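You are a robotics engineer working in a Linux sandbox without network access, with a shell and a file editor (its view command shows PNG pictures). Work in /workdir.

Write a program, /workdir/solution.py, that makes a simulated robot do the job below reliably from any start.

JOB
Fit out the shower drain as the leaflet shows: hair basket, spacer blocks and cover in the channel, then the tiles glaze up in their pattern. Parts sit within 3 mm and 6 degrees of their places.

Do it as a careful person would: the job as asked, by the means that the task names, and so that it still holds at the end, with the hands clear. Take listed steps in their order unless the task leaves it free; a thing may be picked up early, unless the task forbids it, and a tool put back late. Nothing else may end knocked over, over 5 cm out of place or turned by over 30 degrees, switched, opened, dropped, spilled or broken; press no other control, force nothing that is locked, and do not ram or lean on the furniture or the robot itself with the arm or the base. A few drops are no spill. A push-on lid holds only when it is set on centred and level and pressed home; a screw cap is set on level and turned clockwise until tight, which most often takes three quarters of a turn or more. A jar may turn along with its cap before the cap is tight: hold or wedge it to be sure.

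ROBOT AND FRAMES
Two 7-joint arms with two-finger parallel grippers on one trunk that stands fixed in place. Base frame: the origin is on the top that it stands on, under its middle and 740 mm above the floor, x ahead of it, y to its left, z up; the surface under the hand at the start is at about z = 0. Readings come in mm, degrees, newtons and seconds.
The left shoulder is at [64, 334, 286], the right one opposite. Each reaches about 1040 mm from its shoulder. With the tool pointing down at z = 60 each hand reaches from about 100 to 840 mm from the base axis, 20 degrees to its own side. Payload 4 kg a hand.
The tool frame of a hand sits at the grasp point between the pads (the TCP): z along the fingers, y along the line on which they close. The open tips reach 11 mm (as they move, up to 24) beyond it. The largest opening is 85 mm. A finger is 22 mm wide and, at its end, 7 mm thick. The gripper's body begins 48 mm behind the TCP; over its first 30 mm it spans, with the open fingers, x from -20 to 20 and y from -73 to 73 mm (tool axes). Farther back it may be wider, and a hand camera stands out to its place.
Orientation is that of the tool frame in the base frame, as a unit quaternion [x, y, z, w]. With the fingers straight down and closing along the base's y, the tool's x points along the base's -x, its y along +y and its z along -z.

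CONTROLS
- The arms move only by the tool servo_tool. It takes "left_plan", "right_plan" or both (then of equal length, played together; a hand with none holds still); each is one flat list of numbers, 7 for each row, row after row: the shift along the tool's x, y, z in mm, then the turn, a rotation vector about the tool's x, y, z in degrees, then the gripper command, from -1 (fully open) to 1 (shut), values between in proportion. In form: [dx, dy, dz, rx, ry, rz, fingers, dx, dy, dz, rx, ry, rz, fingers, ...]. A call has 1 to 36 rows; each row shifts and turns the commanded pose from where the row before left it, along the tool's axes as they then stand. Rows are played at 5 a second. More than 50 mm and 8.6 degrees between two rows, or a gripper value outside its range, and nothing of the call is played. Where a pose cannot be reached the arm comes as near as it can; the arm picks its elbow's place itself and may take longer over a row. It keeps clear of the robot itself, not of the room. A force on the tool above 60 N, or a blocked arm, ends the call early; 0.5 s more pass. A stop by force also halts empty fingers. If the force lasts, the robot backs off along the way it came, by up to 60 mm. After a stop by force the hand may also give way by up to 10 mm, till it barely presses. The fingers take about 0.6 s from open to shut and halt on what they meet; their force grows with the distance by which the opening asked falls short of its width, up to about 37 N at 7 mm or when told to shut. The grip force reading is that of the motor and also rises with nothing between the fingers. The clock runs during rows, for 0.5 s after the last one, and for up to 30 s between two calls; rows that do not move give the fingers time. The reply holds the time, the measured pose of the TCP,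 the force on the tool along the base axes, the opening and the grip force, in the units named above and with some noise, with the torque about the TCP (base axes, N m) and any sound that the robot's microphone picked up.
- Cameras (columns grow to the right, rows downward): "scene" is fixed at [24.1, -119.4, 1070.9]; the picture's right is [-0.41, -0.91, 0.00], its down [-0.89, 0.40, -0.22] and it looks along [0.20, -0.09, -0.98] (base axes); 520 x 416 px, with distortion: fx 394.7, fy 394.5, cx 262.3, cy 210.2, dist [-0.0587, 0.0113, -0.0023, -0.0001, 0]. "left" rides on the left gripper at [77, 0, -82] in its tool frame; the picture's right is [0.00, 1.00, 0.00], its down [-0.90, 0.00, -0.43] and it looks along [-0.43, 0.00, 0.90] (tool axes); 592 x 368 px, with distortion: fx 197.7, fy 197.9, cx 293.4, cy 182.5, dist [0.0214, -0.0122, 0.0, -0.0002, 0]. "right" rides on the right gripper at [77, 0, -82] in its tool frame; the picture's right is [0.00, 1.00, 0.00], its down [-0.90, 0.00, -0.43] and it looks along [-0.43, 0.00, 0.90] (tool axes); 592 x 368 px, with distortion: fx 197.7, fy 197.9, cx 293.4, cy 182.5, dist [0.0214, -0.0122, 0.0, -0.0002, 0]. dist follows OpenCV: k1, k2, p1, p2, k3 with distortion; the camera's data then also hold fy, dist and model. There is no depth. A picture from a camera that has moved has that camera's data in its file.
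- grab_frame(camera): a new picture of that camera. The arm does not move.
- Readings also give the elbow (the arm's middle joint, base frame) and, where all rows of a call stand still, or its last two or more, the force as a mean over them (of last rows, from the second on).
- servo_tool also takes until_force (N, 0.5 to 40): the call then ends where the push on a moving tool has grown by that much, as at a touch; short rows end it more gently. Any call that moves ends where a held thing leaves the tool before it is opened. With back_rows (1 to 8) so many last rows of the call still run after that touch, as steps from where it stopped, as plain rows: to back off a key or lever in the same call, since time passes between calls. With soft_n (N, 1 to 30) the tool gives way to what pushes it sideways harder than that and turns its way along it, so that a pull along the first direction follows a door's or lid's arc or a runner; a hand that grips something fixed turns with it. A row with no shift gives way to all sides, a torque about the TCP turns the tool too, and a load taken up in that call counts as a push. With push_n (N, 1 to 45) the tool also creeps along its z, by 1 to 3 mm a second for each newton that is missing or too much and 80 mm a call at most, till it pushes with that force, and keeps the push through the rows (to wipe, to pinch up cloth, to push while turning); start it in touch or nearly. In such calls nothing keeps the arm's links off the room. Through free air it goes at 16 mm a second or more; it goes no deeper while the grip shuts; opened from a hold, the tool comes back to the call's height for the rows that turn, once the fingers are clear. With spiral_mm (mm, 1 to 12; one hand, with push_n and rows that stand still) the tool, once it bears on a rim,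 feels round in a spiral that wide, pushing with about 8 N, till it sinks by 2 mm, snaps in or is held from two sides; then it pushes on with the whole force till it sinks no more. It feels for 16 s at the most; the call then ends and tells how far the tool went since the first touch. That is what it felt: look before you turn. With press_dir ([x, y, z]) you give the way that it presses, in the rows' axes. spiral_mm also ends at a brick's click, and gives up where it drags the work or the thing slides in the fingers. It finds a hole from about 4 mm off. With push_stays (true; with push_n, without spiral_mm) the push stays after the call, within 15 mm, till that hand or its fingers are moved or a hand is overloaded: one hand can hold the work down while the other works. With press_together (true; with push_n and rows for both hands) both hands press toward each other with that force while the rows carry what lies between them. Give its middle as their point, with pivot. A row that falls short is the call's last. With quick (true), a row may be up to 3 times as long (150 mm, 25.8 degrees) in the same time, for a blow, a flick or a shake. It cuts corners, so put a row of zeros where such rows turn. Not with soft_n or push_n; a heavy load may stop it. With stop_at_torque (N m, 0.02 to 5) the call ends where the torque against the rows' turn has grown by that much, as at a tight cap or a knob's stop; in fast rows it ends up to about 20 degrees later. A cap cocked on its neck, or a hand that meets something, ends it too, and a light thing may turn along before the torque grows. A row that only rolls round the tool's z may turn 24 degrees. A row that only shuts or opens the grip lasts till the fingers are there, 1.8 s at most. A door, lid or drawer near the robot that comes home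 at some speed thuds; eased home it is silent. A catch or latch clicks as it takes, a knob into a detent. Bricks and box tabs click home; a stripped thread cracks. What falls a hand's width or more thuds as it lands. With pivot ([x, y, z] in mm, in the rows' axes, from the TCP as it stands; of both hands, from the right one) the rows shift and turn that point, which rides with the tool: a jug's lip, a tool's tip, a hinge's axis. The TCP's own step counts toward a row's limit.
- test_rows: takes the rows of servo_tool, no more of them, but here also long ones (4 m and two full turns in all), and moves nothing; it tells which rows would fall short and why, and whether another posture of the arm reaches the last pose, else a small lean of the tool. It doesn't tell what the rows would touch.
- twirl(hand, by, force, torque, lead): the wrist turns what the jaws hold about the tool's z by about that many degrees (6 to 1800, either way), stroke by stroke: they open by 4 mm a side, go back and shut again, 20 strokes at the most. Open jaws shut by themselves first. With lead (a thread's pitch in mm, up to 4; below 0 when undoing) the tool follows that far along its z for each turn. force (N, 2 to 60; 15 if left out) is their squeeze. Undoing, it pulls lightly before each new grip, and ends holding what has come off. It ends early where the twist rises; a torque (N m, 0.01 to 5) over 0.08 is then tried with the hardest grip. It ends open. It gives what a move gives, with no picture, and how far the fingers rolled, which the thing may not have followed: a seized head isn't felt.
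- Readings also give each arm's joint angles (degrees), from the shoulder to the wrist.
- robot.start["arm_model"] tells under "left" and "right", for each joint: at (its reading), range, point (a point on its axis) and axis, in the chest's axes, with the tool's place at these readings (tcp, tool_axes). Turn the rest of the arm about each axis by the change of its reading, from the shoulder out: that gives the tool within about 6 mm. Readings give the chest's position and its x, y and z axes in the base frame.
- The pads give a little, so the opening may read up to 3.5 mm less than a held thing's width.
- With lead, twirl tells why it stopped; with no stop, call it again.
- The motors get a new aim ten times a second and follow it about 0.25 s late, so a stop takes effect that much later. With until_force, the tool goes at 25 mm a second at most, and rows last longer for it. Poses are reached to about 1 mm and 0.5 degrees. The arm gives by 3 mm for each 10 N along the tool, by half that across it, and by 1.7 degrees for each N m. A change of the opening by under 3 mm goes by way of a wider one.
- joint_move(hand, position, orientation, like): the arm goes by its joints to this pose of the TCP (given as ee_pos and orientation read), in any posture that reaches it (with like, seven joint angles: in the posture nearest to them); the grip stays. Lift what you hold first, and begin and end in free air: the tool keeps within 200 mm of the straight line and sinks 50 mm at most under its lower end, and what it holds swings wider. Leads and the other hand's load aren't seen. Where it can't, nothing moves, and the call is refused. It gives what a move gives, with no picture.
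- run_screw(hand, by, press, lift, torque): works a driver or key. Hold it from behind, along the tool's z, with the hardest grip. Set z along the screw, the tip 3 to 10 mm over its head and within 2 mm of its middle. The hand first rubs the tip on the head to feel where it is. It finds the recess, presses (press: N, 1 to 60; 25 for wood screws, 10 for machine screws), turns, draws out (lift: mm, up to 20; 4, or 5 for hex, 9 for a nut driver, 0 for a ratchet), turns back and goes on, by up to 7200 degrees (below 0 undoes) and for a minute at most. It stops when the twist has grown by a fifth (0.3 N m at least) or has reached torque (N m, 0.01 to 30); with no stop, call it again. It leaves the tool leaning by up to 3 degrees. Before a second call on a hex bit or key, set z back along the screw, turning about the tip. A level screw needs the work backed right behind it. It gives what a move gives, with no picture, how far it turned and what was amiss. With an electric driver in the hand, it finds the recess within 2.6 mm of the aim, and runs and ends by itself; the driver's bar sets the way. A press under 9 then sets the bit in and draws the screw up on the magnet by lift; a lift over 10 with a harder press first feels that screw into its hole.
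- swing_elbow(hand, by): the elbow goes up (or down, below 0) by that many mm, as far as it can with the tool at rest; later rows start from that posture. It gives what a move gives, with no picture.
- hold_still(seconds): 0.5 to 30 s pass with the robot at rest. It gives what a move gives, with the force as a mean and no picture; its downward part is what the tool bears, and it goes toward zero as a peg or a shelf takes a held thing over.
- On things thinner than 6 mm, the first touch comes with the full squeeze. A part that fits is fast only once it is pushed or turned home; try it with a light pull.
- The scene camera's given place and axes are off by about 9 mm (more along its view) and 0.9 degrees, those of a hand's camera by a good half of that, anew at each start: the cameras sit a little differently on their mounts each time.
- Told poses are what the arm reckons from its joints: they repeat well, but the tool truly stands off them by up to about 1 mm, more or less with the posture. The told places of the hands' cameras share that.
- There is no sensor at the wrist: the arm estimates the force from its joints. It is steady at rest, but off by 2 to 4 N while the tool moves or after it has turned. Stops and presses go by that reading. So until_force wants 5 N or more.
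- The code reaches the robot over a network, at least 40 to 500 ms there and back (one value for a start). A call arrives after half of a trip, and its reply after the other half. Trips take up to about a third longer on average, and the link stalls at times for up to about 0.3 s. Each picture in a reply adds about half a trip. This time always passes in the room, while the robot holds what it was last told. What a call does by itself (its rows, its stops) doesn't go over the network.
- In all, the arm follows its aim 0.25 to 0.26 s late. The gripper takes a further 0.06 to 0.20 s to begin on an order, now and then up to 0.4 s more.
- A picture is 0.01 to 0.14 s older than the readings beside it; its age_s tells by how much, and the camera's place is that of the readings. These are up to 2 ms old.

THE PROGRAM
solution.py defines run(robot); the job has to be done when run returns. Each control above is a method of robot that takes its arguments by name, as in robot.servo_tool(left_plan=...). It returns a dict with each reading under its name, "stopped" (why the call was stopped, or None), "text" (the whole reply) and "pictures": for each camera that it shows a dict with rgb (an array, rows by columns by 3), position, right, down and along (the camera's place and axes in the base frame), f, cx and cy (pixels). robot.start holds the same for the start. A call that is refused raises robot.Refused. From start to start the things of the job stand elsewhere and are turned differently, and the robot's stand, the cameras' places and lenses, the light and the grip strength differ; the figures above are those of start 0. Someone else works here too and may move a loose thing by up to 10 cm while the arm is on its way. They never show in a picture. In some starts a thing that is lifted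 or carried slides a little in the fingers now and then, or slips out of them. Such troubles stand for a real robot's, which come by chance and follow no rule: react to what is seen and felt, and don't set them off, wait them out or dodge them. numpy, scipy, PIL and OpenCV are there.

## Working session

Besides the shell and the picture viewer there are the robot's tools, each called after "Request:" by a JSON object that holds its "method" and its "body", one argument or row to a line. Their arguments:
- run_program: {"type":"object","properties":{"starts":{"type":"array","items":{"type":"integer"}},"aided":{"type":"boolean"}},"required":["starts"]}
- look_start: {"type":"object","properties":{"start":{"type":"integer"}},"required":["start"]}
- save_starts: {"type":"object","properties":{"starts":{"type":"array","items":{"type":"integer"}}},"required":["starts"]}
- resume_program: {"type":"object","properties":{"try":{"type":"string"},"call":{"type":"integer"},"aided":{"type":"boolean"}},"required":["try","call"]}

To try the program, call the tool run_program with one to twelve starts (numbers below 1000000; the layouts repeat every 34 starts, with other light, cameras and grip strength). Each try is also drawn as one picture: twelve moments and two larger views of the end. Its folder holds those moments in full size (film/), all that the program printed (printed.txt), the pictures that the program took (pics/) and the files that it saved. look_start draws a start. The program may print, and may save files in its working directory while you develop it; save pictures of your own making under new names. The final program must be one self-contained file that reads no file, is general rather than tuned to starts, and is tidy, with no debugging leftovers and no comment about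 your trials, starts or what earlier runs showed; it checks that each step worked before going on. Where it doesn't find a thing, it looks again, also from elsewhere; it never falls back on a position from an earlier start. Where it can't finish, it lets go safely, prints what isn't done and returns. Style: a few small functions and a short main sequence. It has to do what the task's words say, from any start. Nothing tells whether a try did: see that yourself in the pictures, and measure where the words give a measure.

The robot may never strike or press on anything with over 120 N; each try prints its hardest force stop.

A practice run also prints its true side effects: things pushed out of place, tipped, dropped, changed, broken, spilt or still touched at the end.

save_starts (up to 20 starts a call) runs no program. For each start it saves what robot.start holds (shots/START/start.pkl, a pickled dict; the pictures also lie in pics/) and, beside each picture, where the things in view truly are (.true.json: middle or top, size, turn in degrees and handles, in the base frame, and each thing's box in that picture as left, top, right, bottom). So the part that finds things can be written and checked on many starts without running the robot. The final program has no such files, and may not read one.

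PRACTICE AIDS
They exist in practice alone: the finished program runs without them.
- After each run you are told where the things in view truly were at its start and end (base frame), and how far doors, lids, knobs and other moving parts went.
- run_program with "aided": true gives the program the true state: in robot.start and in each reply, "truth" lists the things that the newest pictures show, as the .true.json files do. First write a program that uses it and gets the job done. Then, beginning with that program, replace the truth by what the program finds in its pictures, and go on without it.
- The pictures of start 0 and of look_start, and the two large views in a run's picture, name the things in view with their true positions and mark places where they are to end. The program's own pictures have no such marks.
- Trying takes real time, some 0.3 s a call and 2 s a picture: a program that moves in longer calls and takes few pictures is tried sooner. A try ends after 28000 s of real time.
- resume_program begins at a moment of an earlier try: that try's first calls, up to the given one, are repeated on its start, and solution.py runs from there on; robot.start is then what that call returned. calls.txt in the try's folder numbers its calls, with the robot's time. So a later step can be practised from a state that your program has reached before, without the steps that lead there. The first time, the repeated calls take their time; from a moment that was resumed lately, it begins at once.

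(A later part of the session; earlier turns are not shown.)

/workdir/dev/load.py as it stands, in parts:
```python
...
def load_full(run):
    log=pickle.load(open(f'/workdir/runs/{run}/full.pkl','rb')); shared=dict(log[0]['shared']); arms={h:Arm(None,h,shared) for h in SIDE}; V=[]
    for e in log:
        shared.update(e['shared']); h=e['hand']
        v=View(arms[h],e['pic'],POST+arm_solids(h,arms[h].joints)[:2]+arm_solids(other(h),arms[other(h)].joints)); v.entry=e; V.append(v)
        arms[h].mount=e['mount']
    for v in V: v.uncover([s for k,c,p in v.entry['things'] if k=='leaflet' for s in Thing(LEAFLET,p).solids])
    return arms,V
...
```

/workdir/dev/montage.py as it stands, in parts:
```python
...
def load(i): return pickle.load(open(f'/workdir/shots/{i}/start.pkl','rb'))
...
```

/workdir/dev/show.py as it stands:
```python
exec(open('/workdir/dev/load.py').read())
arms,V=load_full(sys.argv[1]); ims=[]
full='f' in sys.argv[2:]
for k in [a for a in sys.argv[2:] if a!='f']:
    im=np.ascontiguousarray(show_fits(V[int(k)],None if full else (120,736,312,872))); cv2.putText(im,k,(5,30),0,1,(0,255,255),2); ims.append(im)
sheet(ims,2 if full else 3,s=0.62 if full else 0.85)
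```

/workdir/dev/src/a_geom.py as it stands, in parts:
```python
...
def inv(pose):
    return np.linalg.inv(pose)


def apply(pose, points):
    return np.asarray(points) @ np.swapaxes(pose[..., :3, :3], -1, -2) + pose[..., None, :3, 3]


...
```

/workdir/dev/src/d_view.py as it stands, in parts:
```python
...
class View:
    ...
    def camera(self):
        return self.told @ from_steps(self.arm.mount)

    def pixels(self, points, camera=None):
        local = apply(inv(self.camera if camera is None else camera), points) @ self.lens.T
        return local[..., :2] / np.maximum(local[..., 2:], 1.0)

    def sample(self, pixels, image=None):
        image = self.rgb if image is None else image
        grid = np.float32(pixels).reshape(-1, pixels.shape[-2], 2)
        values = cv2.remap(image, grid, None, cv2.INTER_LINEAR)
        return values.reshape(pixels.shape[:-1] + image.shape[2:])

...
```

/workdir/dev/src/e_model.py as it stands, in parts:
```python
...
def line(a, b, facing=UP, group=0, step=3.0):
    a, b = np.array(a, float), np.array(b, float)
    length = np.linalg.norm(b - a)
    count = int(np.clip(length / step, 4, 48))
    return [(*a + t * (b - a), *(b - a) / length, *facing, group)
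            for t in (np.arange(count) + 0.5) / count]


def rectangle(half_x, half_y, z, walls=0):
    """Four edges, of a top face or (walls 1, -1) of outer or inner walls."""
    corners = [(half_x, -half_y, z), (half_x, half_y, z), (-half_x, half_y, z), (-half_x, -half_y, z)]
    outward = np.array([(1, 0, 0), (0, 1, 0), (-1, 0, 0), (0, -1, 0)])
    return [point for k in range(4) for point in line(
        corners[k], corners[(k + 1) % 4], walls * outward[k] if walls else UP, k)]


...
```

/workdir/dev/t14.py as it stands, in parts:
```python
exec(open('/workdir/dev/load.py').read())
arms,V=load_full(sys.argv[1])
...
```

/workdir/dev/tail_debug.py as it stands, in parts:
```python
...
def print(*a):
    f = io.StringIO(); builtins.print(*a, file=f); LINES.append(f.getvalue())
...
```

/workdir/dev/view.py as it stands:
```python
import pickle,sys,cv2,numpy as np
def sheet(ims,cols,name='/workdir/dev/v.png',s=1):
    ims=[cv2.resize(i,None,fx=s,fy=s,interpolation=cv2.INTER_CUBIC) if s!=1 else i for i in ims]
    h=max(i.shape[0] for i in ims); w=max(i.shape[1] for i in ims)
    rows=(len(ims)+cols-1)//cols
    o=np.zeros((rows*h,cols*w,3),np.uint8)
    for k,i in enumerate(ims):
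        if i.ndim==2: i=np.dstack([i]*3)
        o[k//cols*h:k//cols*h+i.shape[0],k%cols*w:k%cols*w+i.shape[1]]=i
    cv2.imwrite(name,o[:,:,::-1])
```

View /workdir/dev/v.png

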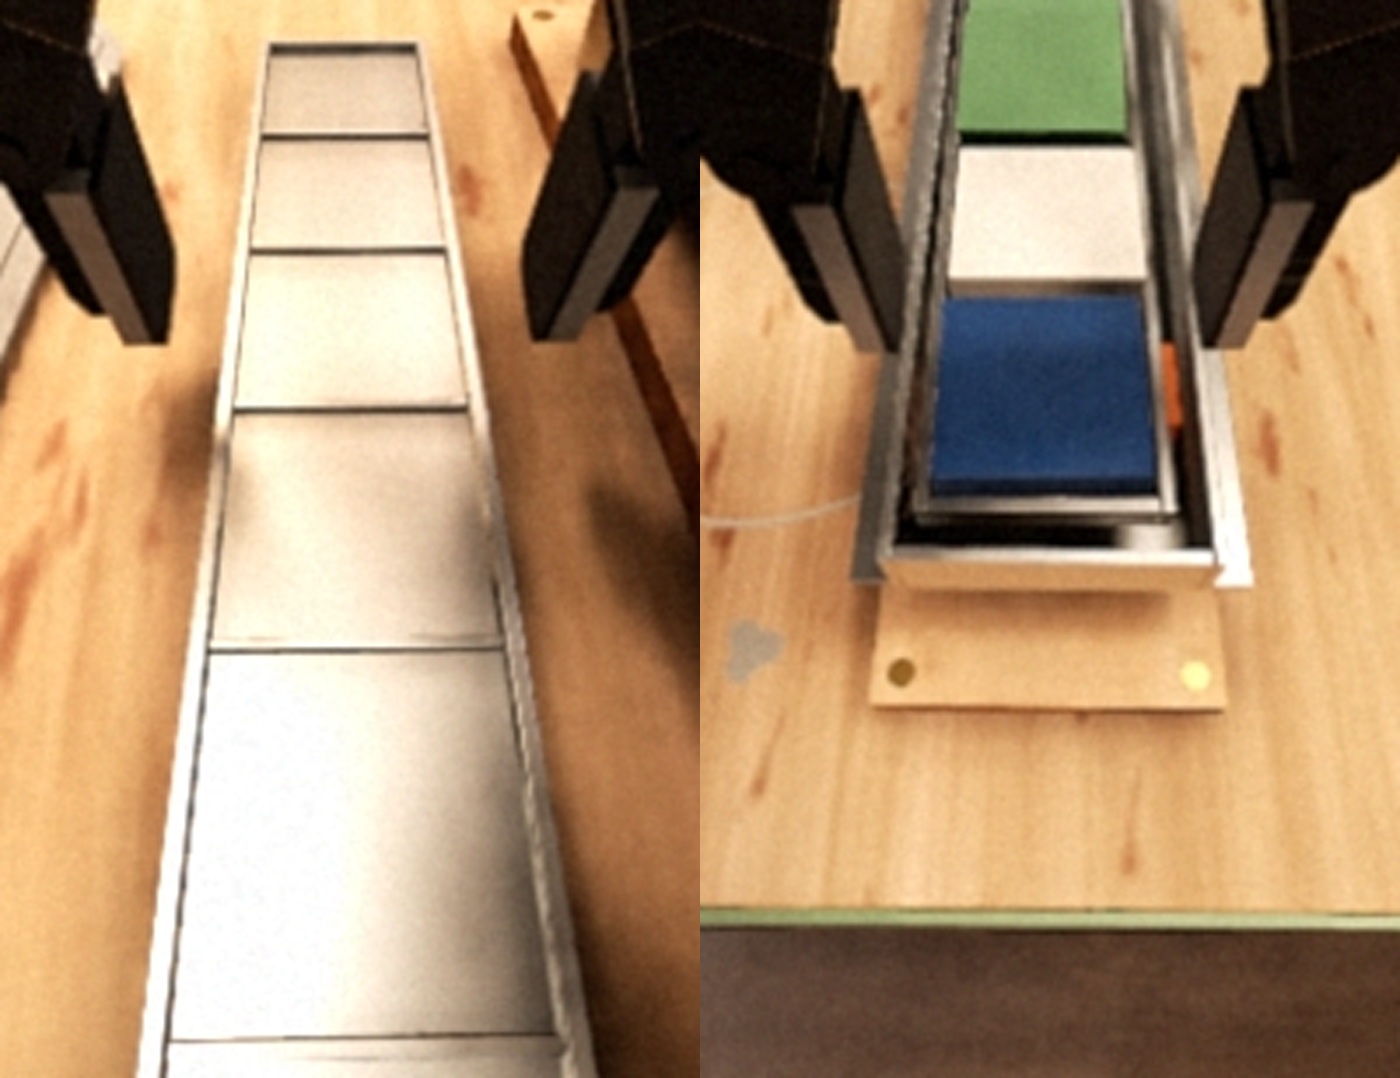

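```bash
cd /workdir && cp solution.py dev/solution_009.py && grep -n . runs/009_start8/calls.txt | awk '$2>715 && $2<722' ; cat > solution.py <<'E'
import numpy as np, pickle
def run(robot):
    r=robot.grab_frame(camera='right')
    for t in r.get('truth',[]):
        if 'tile' in t['name'] or 'cover' in t['name'] or 'spacer' in t['name']: print(t['name'],t['centre'],t['yaw'],t['tilt'],t['foot_top_z'])
E
cat > dev/t15.py <<'E'
exec(open('/workdir/dev/load.py').read())
import matplotlib; matplotlib.use('Agg'); import matplotlib.pyplot as plt
arms,V=load_full(sys.argv[1]); ks=list(map(int,sys.argv[2:]))
fig,ax=plt.subplots(len(ks),7,figsize=(20,3.2*len(ks)),squeeze=False)
for r,k in enumerate(ks):
    v=V[k]; pose=[f[2] for f in v.entry['fits'] if f[0]=='cover'][0]
    eye=apply(inv(pose),[v.camera[:3,3]])[0]; print(k,'eye',eye)
    for c,x0 in enumerate([-147.5,-98,-49,0,49,98,147.5]):
        xs=np.arange(-9,9,.1); ys=np.arange(-15,15.1,1.)
        P=np.stack(np.broadcast_arrays(x0+xs[:,None],ys[None],5.),-1)
        px=v.pixels(apply(pose,P.reshape(-1,3))).reshape(len(xs),len(ys),2)
        g=v.sample(px).mean((1,2))
        ax[r,c].plot(xs,g); ax[r,c].set_title('v%d x0=%.0f tan=%.2f'%(k,x0,(x0-eye[0])/(eye[2]-5))); ax[r,c].grid(); ax[r,c].set_xticks(range(-8,9,2))
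plt.tight_layout(); plt.savefig('/workdir/dev/v.png',dpi=75)
E
python3 dev/t15.py 009_start8 48 49 51 53
```

```text
323:323 715.1 s servo_tool
324:324 716.7 s servo_tool
325:325 716.8 s grab_frame
326:326 717.8 s servo_tool
327:327 719.0 s servo_tool
328:328 719.8 s joint_move
329:329 721.0 s joint_move
330:330 721.1 s grab_frameTraceback (most recent call last):
  File "/workdir/dev/t15.py", line 2, in <module>
    import matplotlib; matplotlib.use('Agg'); import matplotlib.pyplot as plt
    ^^^^^^^^^^^^^^^^^
ModuleNotFoundError: No module named 'matplotlib'
```

View /workdir/dev/v.png

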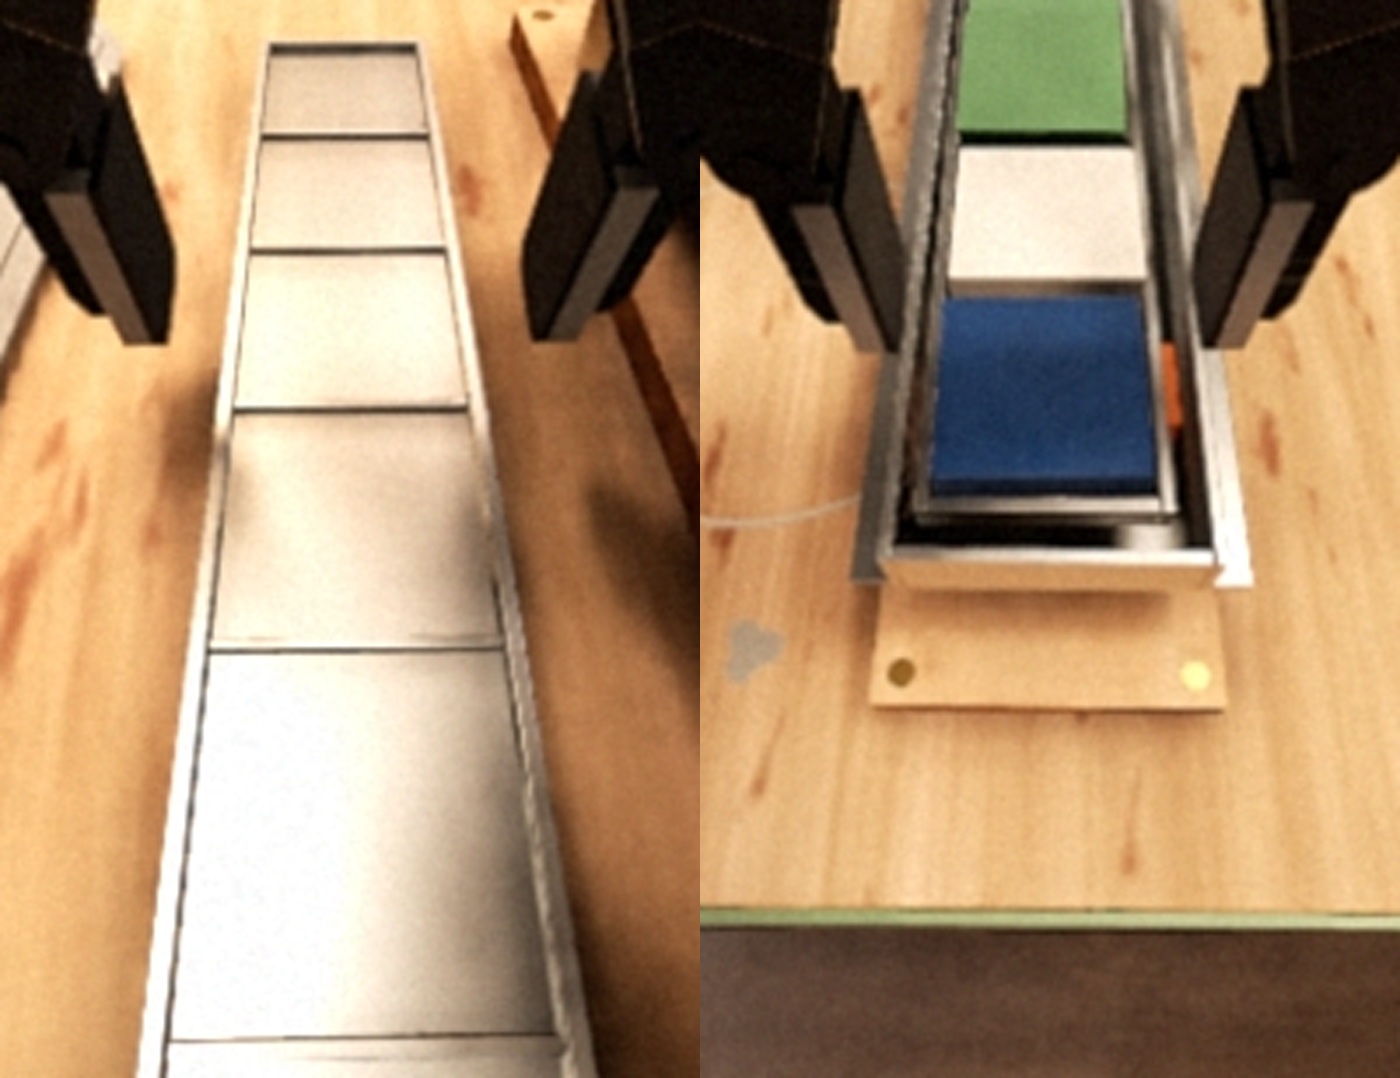

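Request:
{"method": "resume_program", "body": {
  "try": "runs/009_start8",
  "call": 326,
  "aided": true
}}

```text
start 8: the program ran to its end; ended at 718 s after 1 calls; force stops 0; side effects: none; picture: runs/010_start8/film.png
truly, at the start (base frame, mm): hair basket middle [59.0, -104.0, 23.0], turned 168.0 degrees; spacer block middle [145.0, -90.0, 7.0], turned -159.0 degrees; spacer block middle [179.0, -173.0, 7.0], turned -58.0 degrees; drain cover middle [404.0, -401.0, 4.0], turned -92.0 degrees; blue mosaic tile middle [253.0, -101.0, 6.0], turned -49.0 degrees; white mosaic tile middle [191.0, -369.0, 6.0], turned -26.0 degrees; green mosaic tile middle [341.0, -86.0, 6.0], turned 164.0 degrees; green mosaic tile middle [395.0, -162.0, 6.0], turned -87.0 degrees; white mosaic tile middle [486.0, -51.0, 6.0], turned -4.0 degrees; blue mosaic tile middle [287.0, 48.0, 6.0], turned -161.0 degrees; drain leaflet middle [579.0, -348.0, 133.0], turned -94.0 degrees; furred jet nozzle middle [340.0, 112.0, 18.0], turned -90.0 degrees; chrome trim ring middle [425.0, 147.0, 17.0], turned -90.0 degrees; white jet nozzle middle [260.0, 112.0, 18.0], turned -90.0 degrees; jet leaflet middle [594.0, 237.0, 133.0], turned -90.0 degrees; retainer nut middle [410.0, 237.0, 11.0], turned -90.0 degrees
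truly, at the end (base frame, mm): spacer block middle [295.0, -272.0, 53.0], turned -90.0 degrees; spacer block middle [295.0, -494.0, 53.0], turned -90.0 degrees; drain cover middle [292.0, -381.0, 64.0], turned 91.0 degrees; blue mosaic tile middle [292.0, -503.0, 70.0], turned -179.0 degrees; white mosaic tile middle [293.0, -456.0, 71.0], turned -89.0 degrees; green mosaic tile middle [292.0, -356.0, 70.0], turned 90.0 degrees; green mosaic tile middle [291.0, -404.0, 71.0], turned 180.0 degrees; white mosaic tile middle [291.0, -310.0, 71.0], turned 0.0 degrees; blue mosaic tile middle [287.0, 48.0, 6.0], turned -161.0 degrees; drain leaflet middle [579.0, -348.0, 133.0], turned -94.0 degrees; retainer nut middle [410.0, 237.0, 11.0], turned -90.0 degrees; seat ring middle [410.0, 307.0, 5.0], turned -90.0 degrees; red scrap tray middle [290.0, 389.0, 13.0], turned -90.0 degrees; jet leaflet middle [594.0, 237.0, 133.0], turned -90.0 degrees; chrome trim ring middle [425.0, 147.0, 17.0], turned -90.0 degrees; furred jet nozzle middle [340.0, 112.0, 18.0], turned -90.0 degrees
spacer block [295.0, -272.0, 53.0] -90.0 0 [46.0, 60.0]
spacer block [295.0, -494.0, 53.0] -90.0 0 [46.0, 60.0]
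drain cover [292.0, -381.0, 64.0] 91.0 0 [60.0, 69.0]
blue mosaic tile [292.0, -503.0, 70.0] -179.0 0 [64.0, 75.0]
white mosaic tile [293.0, -456.0, 71.0] -89.0 4 [64.0, 78.0]
green mosaic tile [292.0, -356.0, 70.0] 90.0 0 [64.0, 75.0]
green mosaic tile [291.0, -404.0, 71.0] 180.0 4 [64.0, 78.0]
white mosaic tile [291.0, -310.0, 71.0] 0.0 4 [64.0, 78.0]
blue mosaic tile [287.0, 48.0, 6.0] -161.0 0 [0.0, 11.0]
```

```bash
cd /workdir && cat >> dev/load.py <<'E'
def plot(xs,curves,title='',w=260,h=220,lo=0,hi=255,marks=()):
    im=np.full((h,w,3),255,np.uint8); X=lambda x:(x-xs[0])/(xs[-1]-xs[0])*(w-1)
    for x in range(int(np.ceil(xs[0])),int(xs[-1])+1):
        cv2.line(im,(int(X(x)),0),(int(X(x)),h),(150,150,150) if x%5==0 else (228,228,228))
        if x%5==0: cv2.putText(im,str(x),(int(X(x))+1,h-4),0,.4,(0,0,0))
    for m in marks: cv2.line(im,(int(X(m)),15),(int(X(m)),h-15),(255,0,255))
    for c,col in zip(curves,[(220,0,0),(0,150,0),(0,0,220),(0,0,0)]):
        cv2.polylines(im,[np.int32(np.c_[X(xs),h-1-(np.array(c)-lo)/(hi-lo)*(h-1)]*16)],False,col,1,cv2.LINE_AA,4)
    cv2.putText(im,title,(3,12),0,.42,(0,0,0)); cv2.rectangle(im,(0,0),(w-1,h-1),(0,0,0)); return im
E
cat > dev/t15.py <<'E'
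exec(open('/workdir/dev/load.py').read())
arms,V=load_full(sys.argv[1]); ks=list(map(int,sys.argv[2:])); ims=[]
for r,k in enumerate(ks):
    v=V[k]; pose=[f[2] for f in v.entry['fits'] if f[0]=='cover'][0]
    eye=apply(inv(pose),[v.camera[:3,3]])[0]; print(k,'eye',eye); s=-np.sign(eye[0])
    for c,x0 in enumerate(s*np.array([-49,0,49,98,146])):
        xs=np.arange(-11,11,.1); ys=np.arange(-15,15.1,1.)
        P=np.stack(np.broadcast_arrays(x0+s*xs[:,None],ys[None],5.),-1)
        px=v.pixels(apply(pose,P.reshape(-1,3))).reshape(len(xs),len(ys),2)
        g=v.sample(px).mean(1)
        ims.append(plot(xs,g.T,'v%d x0=%.0f tan=%.2f'%(k,s*x0,s*(x0-eye[0])/(eye[2]-5)),w=290))
sheet(ims,5,s=1)
E
python3 dev/t15.py 009_start8 48 49 51 53
```

```text
48 eye [ 90.07  -2.85 194.82]
49 eye [ 88.97  -2.22 117.79]
51 eye [87.89 -1.41 93.32]
53 eye [ 88.49   0.74 117.67]
```

View /workdir/dev/v.png

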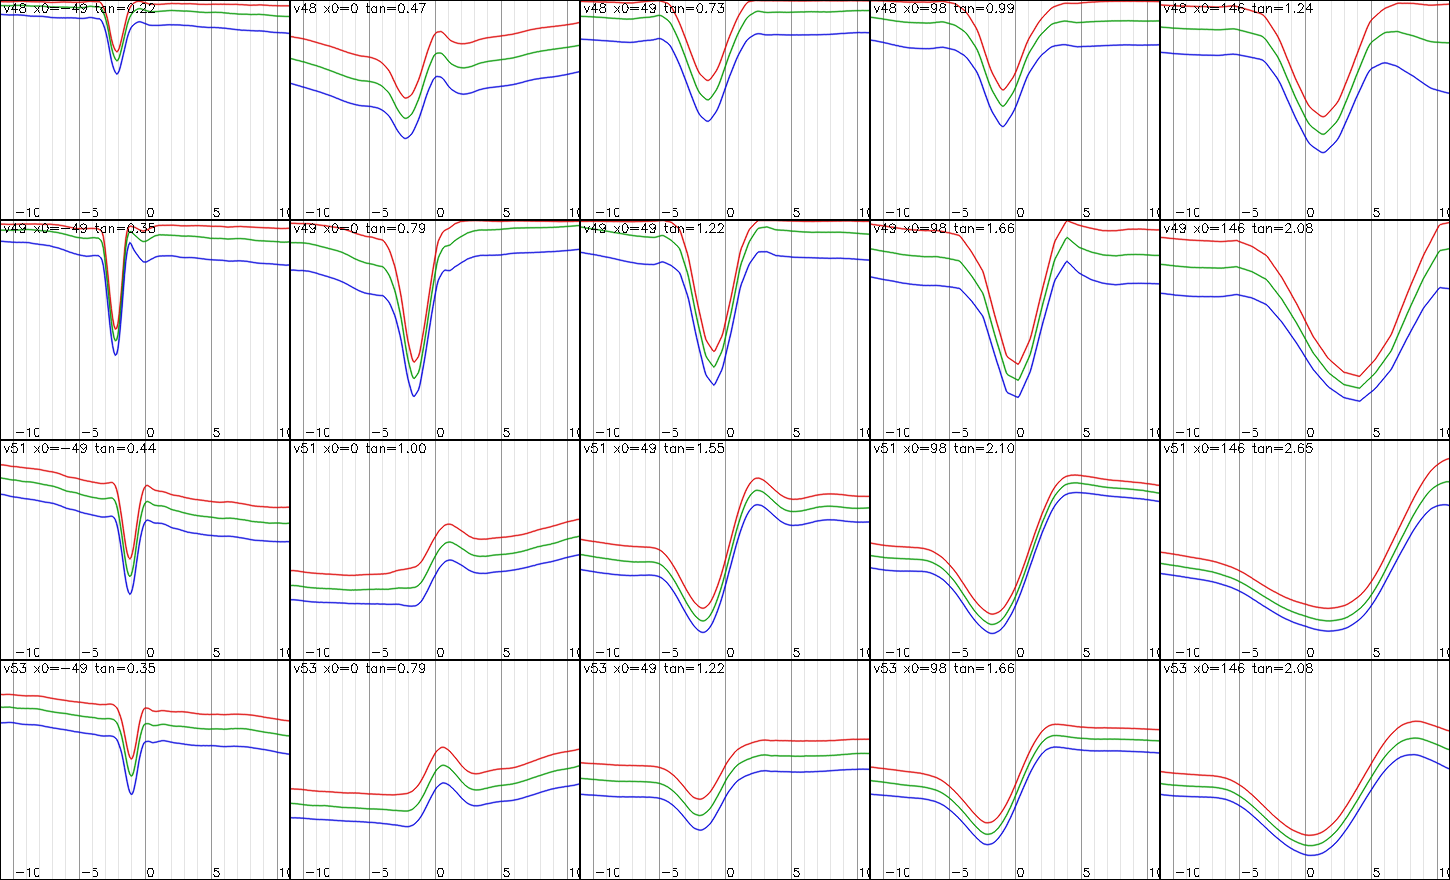

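```bash
cd /workdir; for s in 19 17 32; do echo == $s; grep -E 'PLAN|SEAT|TROUBLE|FOUND|mount' runs/009_start$s/dbg.txt | cut -c1-150 | awk '/TROUBLE/{n++} n<3'; done; grep -E 'mount|found' runs/009_start8/dbg.txt
```

```text
== 19
mount left [-5.17  1.67  1.7  -0.56 -0.24 -0.18]
mount right [-1.85 -2.89  2.17 -0.03  0.17 -0.2 ]
  67.1 PLAN hair basket (94.2 -108.0 0.0 | -0.1) -> (294.8 -382.5 12.0 | -59.9) right tilt 10 lean 10 cost 1.8 14 True doubt 0
 171.4 SEAT hair basket True [ 0.35 -0.   -0.94] yaw 30.0 tip 0.3
 171.4 PLAN spacer block (172.1 -289.8 0.0 | -58.8) -> (200.0 -30.0 0.0 | -135.0) left tilt 10 lean 10 cost 5.8 58 False doubt 0
 218.9 PLAN spacer block (199.9 -29.9 -0.7 | -135.7) -> (293.7 -494.7 45.5 | -180.0) right tilt 0 lean 0 cost 1.3 22 True doubt 0
 287.2 SEAT spacer block True [ 0.89  1.14 -0.19] yaw -0.4 tip 0.2
 287.2 PLAN spacer block (438.2 -73.4 0.0 | -52.8) -> (292.6 -272.5 44.4 | 0.2) left tilt 0 lean 0 cost 1.0 22 True doubt 0
 324.1 SEAT spacer block True [ 0.39 -0.49 -0.29] yaw 0.3 tip 0.4
 324.1 PLAN cover (417.5 -434.8 0.0 | 77.0) -> (294.1 -382.7 59.8 | -90.0) right tilt 10 lean 10 cost 3.4 53 True doubt 0
 370.4 SEAT cover True [0.66 0.15 0.18] yaw 0.0 tip 0.1
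 370.4 PLAN green tile (406.3 -192.2 0.0 | 22.9) -> (294.1 -407.1 63.2 | -90.0) right tilt 0 lean 0 cost 1.9 45 True doubt 0
 401.2 SEAT green tile True [-0.26 -1.12 -0.91] yaw 0.3 tip 2.0
 401.2 PLAN green tile (138.4 66.2 0.0 | -7.7) -> (294.2 -359.0 63.5 | 90.0) left tilt -10 lean 10 cost 2.2 45 True doubt 0
 413.4 TROUBLE the green tile is not where it was
 434.2 FOUND green tile (138.8 66.9 0.0 | -7.7) [0. 0. 1.]
 434.2 PLAN green tile (138.8 66.9 0.0 | -7.7) -> (294.2 -359.0 63.5 | 180.0) right tilt 10 lean 10 cost 2.5 45 True doubt 1
 467.9 SEAT green tile True [1.76 0.52 0.64] yaw -0.0 tip 0.4
 467.9 PLAN white tile (206.5 -162.8 0.0 | -15.8) -> (294.1 -456.0 63.4 | 180.0) right tilt 10 lean 10 cost 2.5 45 True doubt 0
 500.7 SEAT white tile True [ 1.42 -0.1  -0.03] yaw -0.4 tip 2.6
 500.7 PLAN white tile (423.0 35.0 0.0 | 37.9) -> (294.1 -308.7 62.9 | 0.0) left tilt 0 lean 0 cost 1.4 45 True doubt 0
 533.5 SEAT white tile True [ 1.1  -0.29 -0.34] yaw -0.3 tip 2.3
 533.5 PLAN blue tile (329.1 -69.7 0.0 | -41.7) -> (294.4 -506.0 65.0 | 179.9) right tilt 0 lean 0 cost 1.4 45 True doubt 0
 591.5 TROUBLE the blue tile does not go down into its place
 629.3 FOUND blue tile (330.8 -69.8 0.0 | -41.9) [0. 0. 1.]
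 629.3 PLAN blue tile (330.8 -69.8 0.0 | -41.9) -> (299.0 -511.6 62.7 | -179.6) right tilt 10 lean 10 cost 2.1 45 True doubt 1
== 17
mount left [ 7.78 -1.06  6.52 -0.09  0.17  0.35]
mount right [ 1.47  4.54  5.46 -0.82 -0.39 -0.22]
  70.4 PLAN hair basket (67.7 -71.1 0.0 | -0.1) -> (294.4 -383.2 12.0 | -90.0) right tilt 10 lean 10 cost 1.9 14 True doubt 0
 127.0 TROUBLE the hair basket is not where it was
 153.7 FOUND hair basket (68.1 -71.1 0.0 | -0.1) [0. 0. 1.]
 153.7 PLAN hair basket (68.1 -71.1 0.0 | -0.1) -> (294.4 -383.2 12.0 | -90.0) right tilt 10 lean 10 cost 2.3 14 True doubt 1
 175.3 TROUBLE the hair basket is not where it was
 201.4 FOUND hair basket (67.9 -71.2 0.0 | -0.1) [0. 0. 1.]
 201.4 PLAN hair basket (67.9 -71.2 0.0 | -0.1) -> (294.4 -383.2 12.0 | -150.0) right tilt 0 lean 0 cost 3.0 14 True doubt 2
 254.8 SEAT hair basket True [ 1.19  0.78 -1.79] yaw 30.0 tip 0.3
 254.8 PLAN spacer block (125.4 -186.9 0.0 | 54.5) -> (292.7 -493.5 46.2 | -0.2) right tilt 24 lean 24 cost 4.5 22 True doubt 0
 301.4 SEAT spacer block True [-0.27  0.98 -0.21] yaw -0.2 tip 0.2
 301.4 PLAN spacer block (390.2 56.0 0.0 | 26.6) -> (293.5 -273.4 46.0 | 0.1) left tilt 0 lean 0 cost 1.1 22 True doubt 0
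 343.5 SEAT spacer block True [ 0.39 -0.66 -0.16] yaw -0.0 tip 0.4
 343.5 PLAN cover (382.6 -369.7 0.0 | -84.3) -> (402.6 -369.7 0.0 | -84.3) right tilt 0 lean 0 cost 9.2 0 False doubt 0
 375.1 PLAN cover (402.3 -370.2 0.0 | -85.1) -> (293.6 -384.7 59.8 | -90.0) right tilt 10 lean 10 cost 4.0 53 True doubt 0
 412.7 SEAT cover False [0.05 1.57 0.22] yaw 0.3 tip 0.4
 412.7 PLAN cover (295.1 -385.3 60.9 | -89.9) -> (293.6 -385.2 60.7 | -90.2) left tilt -10 lean 10 cost 4.1 53 True doubt 0
 443.1 SEAT cover False [1.43 0.64 0.37] yaw 0.0 tip 0.1
 443.1 PLAN cover (297.8 -386.2 61.3 | -90.2) -> (297.1 -384.7 60.9 | -90.2) left tilt -10 lean 10 cost 4.1 53 True doubt 0
 480.2 SEAT cover True [ 1.25 -0.39  1.64] yaw 0.2 tip 0.7
 480.2 PLAN green tile (142.5 -105.9 0.0 | 12.0) -> (297.6 -410.6 64.7 | -89.8) right tilt 10 lean 10 cost 2.4 45 True doubt 0
 522.6 SEAT green tile True [ 1.12  0.67 -0.2 ] yaw 0.4 tip 0.5
 522.6 PLAN green tile (313.3 -131.1 0.0 | -31.8) -> (297.0 -361.3 63.9 | -89.9) left tilt -10 lean 10 cost 1.7 45 True doubt 0
== 32
mount left [ 0.29 -0.91  0.89  0.27 -0.29  0.55]
mount right [ 3.98  1.44  2.89 -0.37  0.21  0.04]
  67.7 PLAN hair basket (401.4 42.8 0.0 | -0.1) -> (295.3 -383.0 12.0 | -60.0) right tilt 10 lean 10 cost 1.5 14 True doubt 0
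 147.6 SEAT hair basket True [ 0.12 -0.26 -1.8 ] yaw 30.0 tip 0.0
 147.6 PLAN spacer block (180.1 -233.2 0.0 | -5.3) -> (220.0 -10.0 0.0 | -90.0) left tilt 0 lean 0 cost 5.5 22 False doubt 0
 194.8 PLAN spacer block (220.4 -10.2 -0.1 | -89.9) -> (293.8 -495.3 47.3 | 180.0) right tilt 0 lean 0 cost 1.2 22 True doubt 0
 235.2 SEAT spacer block True [ 0.49  0.44 -1.14] yaw 0.2 tip 0.0
 235.2 PLAN spacer block (321.1 -56.9 0.0 | -68.3) -> (294.1 -272.9 47.3 | -0.2) left tilt 0 lean 0 cost 1.1 22 True doubt 0
 273.2 SEAT spacer block True [ 0.84 -0.98  0.07] yaw -0.1 tip 0.1
 273.2 PLAN cover (423.8 -378.9 0.0 | -88.1) -> (293.9 -382.3 59.8 | -89.8) right tilt 10 lean 10 cost 3.4 53 True doubt 0
 315.4 SEAT cover False [-0.91 -0.52  2.2 ] yaw -0.0 tip 0.3
 315.4 PLAN cover (297.3 -381.9 61.8 | -89.9) -> (297.8 -382.8 59.6 | -89.9) left tilt -10 lean 10 cost 3.6 53 True doubt 0
 344.2 SEAT cover True [ 0.17 -0.2  -0.05] yaw 0.0 tip 0.1
 344.2 PLAN green tile (436.2 -130.4 0.0 | 3.3) -> (293.9 -405.9 64.1 | 90.0) right tilt -10 lean 10 cost 2.7 45 True doubt 0
 388.9 SEAT green tile False [-2.66  0.01  0.94] yaw 0.2 tip 2.4
 388.9 PLAN green tile (295.2 -404.8 65.5 | 90.2) -> (295.2 -407.4 64.6 | 0.0) right tilt 10 lean 10 cost 2.6 45 True doubt 0
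 399.5 TROUBLE the green tile is not where it was
 506.1 TROUBLE the green tile is nowhere to be seen
mount left [-0.39 -0.98 -1.07  0.34  0.26  0.11]
mount right [ 3.02  3.01 -2.16 -0.22 -0.41  0.62]
found leaflet (480.0 -341.6 0.0 | -3.9)
found channel (295.3 -384.1 0.0 | -90.0)
found cover (404.9 -402.5 0.0 | 88.1)
found hair basket (57.1 -105.0 0.0 | -0.1)
found spacer block (179.2 -173.3 0.0 | 31.3)
found spacer block (144.2 -90.4 0.0 | -69.1)
found green tile (395.4 -163.0 0.0 | 3.2)
found green tile (341.7 -86.9 0.0 | -16.5)
found white tile (191.0 -369.8 0.0 | -26.2)
found white tile (487.0 -51.2 0.0 | -3.8)
found blue tile (252.8 -101.3 0.0 | -48.8)
found blue tile (286.8 47.4 0.0 | 18.9)
found leaflet (493.4 236.1 0.0 | 0.3)
```

```bash
cd /workdir && for s in 19 17 32; do grep -E ' v[0-9]+ .* False' runs/009_start$s/dbg.txt | cut -c1-150 | head -7; echo; done
```

```text
 359.4  v41 channel False (294.1 -382.7 -0.2 | -90.0) d [0. 0. 0. 0. 0. 0.] [nan nan nan nan nan]
 361.4  v42 channel False (294.1 -382.7 -0.2 | -90.0) d [0. 0. 0. 0. 0. 0.] [ nan 0.69  nan 0.34  nan]
 413.4  v50 green tile False (139.5 68.6 0.0 | -7.4) d [ 0.  0.  0.  0.  0. -0.] [0.71 0.62 0.33 0.67  nan]
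 662.0  v82 cover False (298.1 -389.1 59.5 | -89.6) d [ 0.  0.  0. -0.  0. -0.] [0.95 0.87  nan 0.22  nan]
 676.5  v85 blue tile False (298.0 -509.7 66.7 | 179.6) d [-0.  0. -0.  0.  0.  0.] [0.57 0.19 0.52 0.71  nan]
 760.8  v94 blue tile False (305.8 -513.5 73.0 | 0.3) d [ 0.  0.  0.  0.  0. -0.] [0.19 0.53 0.62 0.81  nan]
 786.8  v97 blue tile False (307.2 -512.9 72.5 | 0.1) d [-0. -0.  0. -0. -0. -0.] [0.19 0.19 0.33 0.33  nan]

 127.0  v12 hair basket False (69.8 -71.0 0.0 | -0.1) d [0. 0. 0. 0. 0. 0.] [nan nan nan nan nan]
 175.3  v16 hair basket False (70.0 -71.0 0.0 | -0.1) d [-0.  0.  0.  0.  0.  0.] [nan nan nan nan nan]
 395.1  v40 channel False (293.6 -384.7 -0.2 | -90.0) d [-0.  0.  0.  0.  0.  0.] [nan nan nan nan nan]
 397.4  v41 channel False (293.6 -384.7 -0.2 | -90.0) d [-0.  0.  0.  0.  0.  0.] [ nan 0.47  nan 0.6   nan]
 403.0  v42 channel False (293.6 -384.7 -0.2 | -90.0) d [-0.  0.  0.  0.  0.  0.] [ nan 0.82  nan 0.59  nan]
 441.7  v48 channel False (297.1 -384.7 0.9 | -90.2) d [-0.  0.  0.  0.  0.  0.] [ nan 0.57  nan 0.38  nan]
 455.8  v51 channel False (297.1 -384.7 0.9 | -90.2) d [-0.  0.  0.  0.  0.  0.] [ nan  nan  nan 0.13  nan]

 299.2  v33 channel False (293.9 -382.3 -0.2 | -89.8) d [0. 0. 0. 0. 0. 0.] [nan nan nan nan nan]
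 399.5  v48 green tile False (294.6 -406.8 65.6 | 89.4) d [ 0. -0. -0. -0. -0.  0.] [0.52 0.81 0.71 0.62  nan]
```

```bash
cd /workdir && python3 dev/show.py 009_start19 50 f && cp dev/v.png dev/a.png && python3 dev/show.py 009_start17 12 f && cp dev/v.png dev/b.png && python3 dev/show.py 009_start32 48 f && cp dev/v.png dev/c.png && python3 dev/show.py 009_start19 72 f && python3 -c "
import cv2,numpy as np
I=[cv2.imread(f'/workdir/dev/{n}.png')[:456,:734] for n in 'abcv']
cv2.imwrite('/workdir/dev/v.png',np.vstack([np.hstack(I[:2]),np.hstack(I[2:])]))"; awk '$1>=533 && $1<=595' runs/009_start19/dbg.txt | grep -E ' v[0-9]|NO' | cut -c1-140
```

```text
 545.3  v68 blue tile True (330.0 -70.2 0.0 | -40.7) d [0.97 0.23 0.   0.   0.   1.07] [0.71 0.83 0.9  0.9   nan]
 549.2  v69 blue tile True (329.9 -70.0 0.0 | -41.1) d [-0.22  0.1   0.    0.    0.   -0.44] [0.76 0.89 0.71 0.86  nan]
 560.7  v70 blue tile True (293.6 -506.7 98.9 | -179.7) d [ 0.62  0.34 -1.1   2.61 -0.47  0.34] [ nan 0.64  nan 0.71  nan]
 560.7  v70 cover True (294.4 -385.6 61.4 | -90.2) d [ 2.13 -0.29 -0.32  0.   -0.   -0.04] [0.53 0.79  nan 0.87  nan]
 562.2  v71 blue tile True (293.4 -507.5 81.3 | 179.9) d [ 0.26 -0.37 -0.14 -0.23 -0.26  0.15] [ nan 0.89 0.6  0.81  nan]
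 562.2  v71 cover True (294.4 -386.3 60.8 | -90.1) d [ 0.63 -0.02 -0.62 -0.   -0.    0.04] [0.7  0.64  nan 0.78  nan]
 566.4     r NO  [ 294.5 -510.9   96.5] miss [-0.16 -0.82  5.95] op 44.8 F [-0.6  1.4  0.5] stopped in row 6 (right hand): the force on the 
 567.5  v72 blue tile True (293.9 -508.6 75.6 | 179.5) d [ 0.3  -0.07 -0.26 -0.14  0.05 -0.08] [ nan 0.89 0.7  0.9   nan]
 567.5  v72 cover True (294.7 -386.2 60.4 | -90.1) d [-0.1   0.31 -0.36 -0.   -0.   -0.02] [0.65 0.73  nan  nan  nan]
 571.5     r NO  [ 294.6 -510.5   96.6] miss [-0.67  0.31  6.09] op 44.8 F [-0.2 -0.3  0.4] stopped in row 6 (right hand): the force on the 
 572.6  v73 blue tile True (294.1 -509.1 75.7 | 179.5) d [ 0.07  0.07 -0.   -0.2   0.32 -0.49] [ nan 0.92 0.8  0.86  nan]
 572.6  v73 cover True (294.4 -385.9 59.9 | -90.1) d [-0.27 -0.33 -0.5   0.    0.    0.04] [0.83 0.73  nan  nan  nan]
 576.4     r NO  [ 293.9 -510.3   96.4] miss [-0.46 -0.33  5.89] op 44.8 F [-1.  -1.6 -0.7] stopped in row 6 (right hand): the force on the 
 577.4  v74 blue tile True (294.2 -509.0 75.6 | 179.8) d [-0.76 -0.05  0.13  0.02  0.27 -0.12] [ nan 0.92  nan 0.86  nan]
 577.4  v74 cover True (294.4 -389.2 59.8 | -90.1) d [ 3.32  0.01 -0.18  0.    0.    0.01] [0.93 0.45  nan 0.62  nan]
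 581.3     r NO  [ 295.5 -512.9   96.3] miss [0.17 0.13 6.7 ] op 44.8 F [0.2 1.3 1.2] stopped in row 5 (right hand): the force on the tool c
 582.2  v75 blue tile True (295.2 -511.5 75.6 | -179.7) d [ 0.04  0.2   0.14  0.27 -0.13  0.46] [ nan 0.86  nan 0.86  nan]
 582.2  v75 cover True (297.0 -389.2 59.6 | -89.8) d [-0.04  2.63 -0.12 -0.    0.    0.35] [0.95 0.64  nan  nan  nan]
 586.0     r NO  [ 297.5 -513.9   96.2] miss [ 0.   -0.79  6.39] op 44.8 F [ 0.  -1.3  1. ] stopped in row 5 (right hand): the force on the 
 586.9  v76 blue tile True (296.5 -512.1 75.4 | -179.7) d [ 0.79 -0.42 -0.4  -0.05 -0.05 -0.22] [ nan 0.83 0.8  0.86  nan]
 586.9  v76 cover True (298.1 -389.1 59.5 | -89.6) d [-0.1   1.08 -0.17  0.   -0.    0.19] [0.9 0.8 nan nan nan]
 590.3     r NO  [ 300.5 -511.7   96.5] miss [0.65 0.94 6.73] op 44.8 F [-0.3  0.1 -0.7] stopped in row 4 (right hand): the force on the too
```

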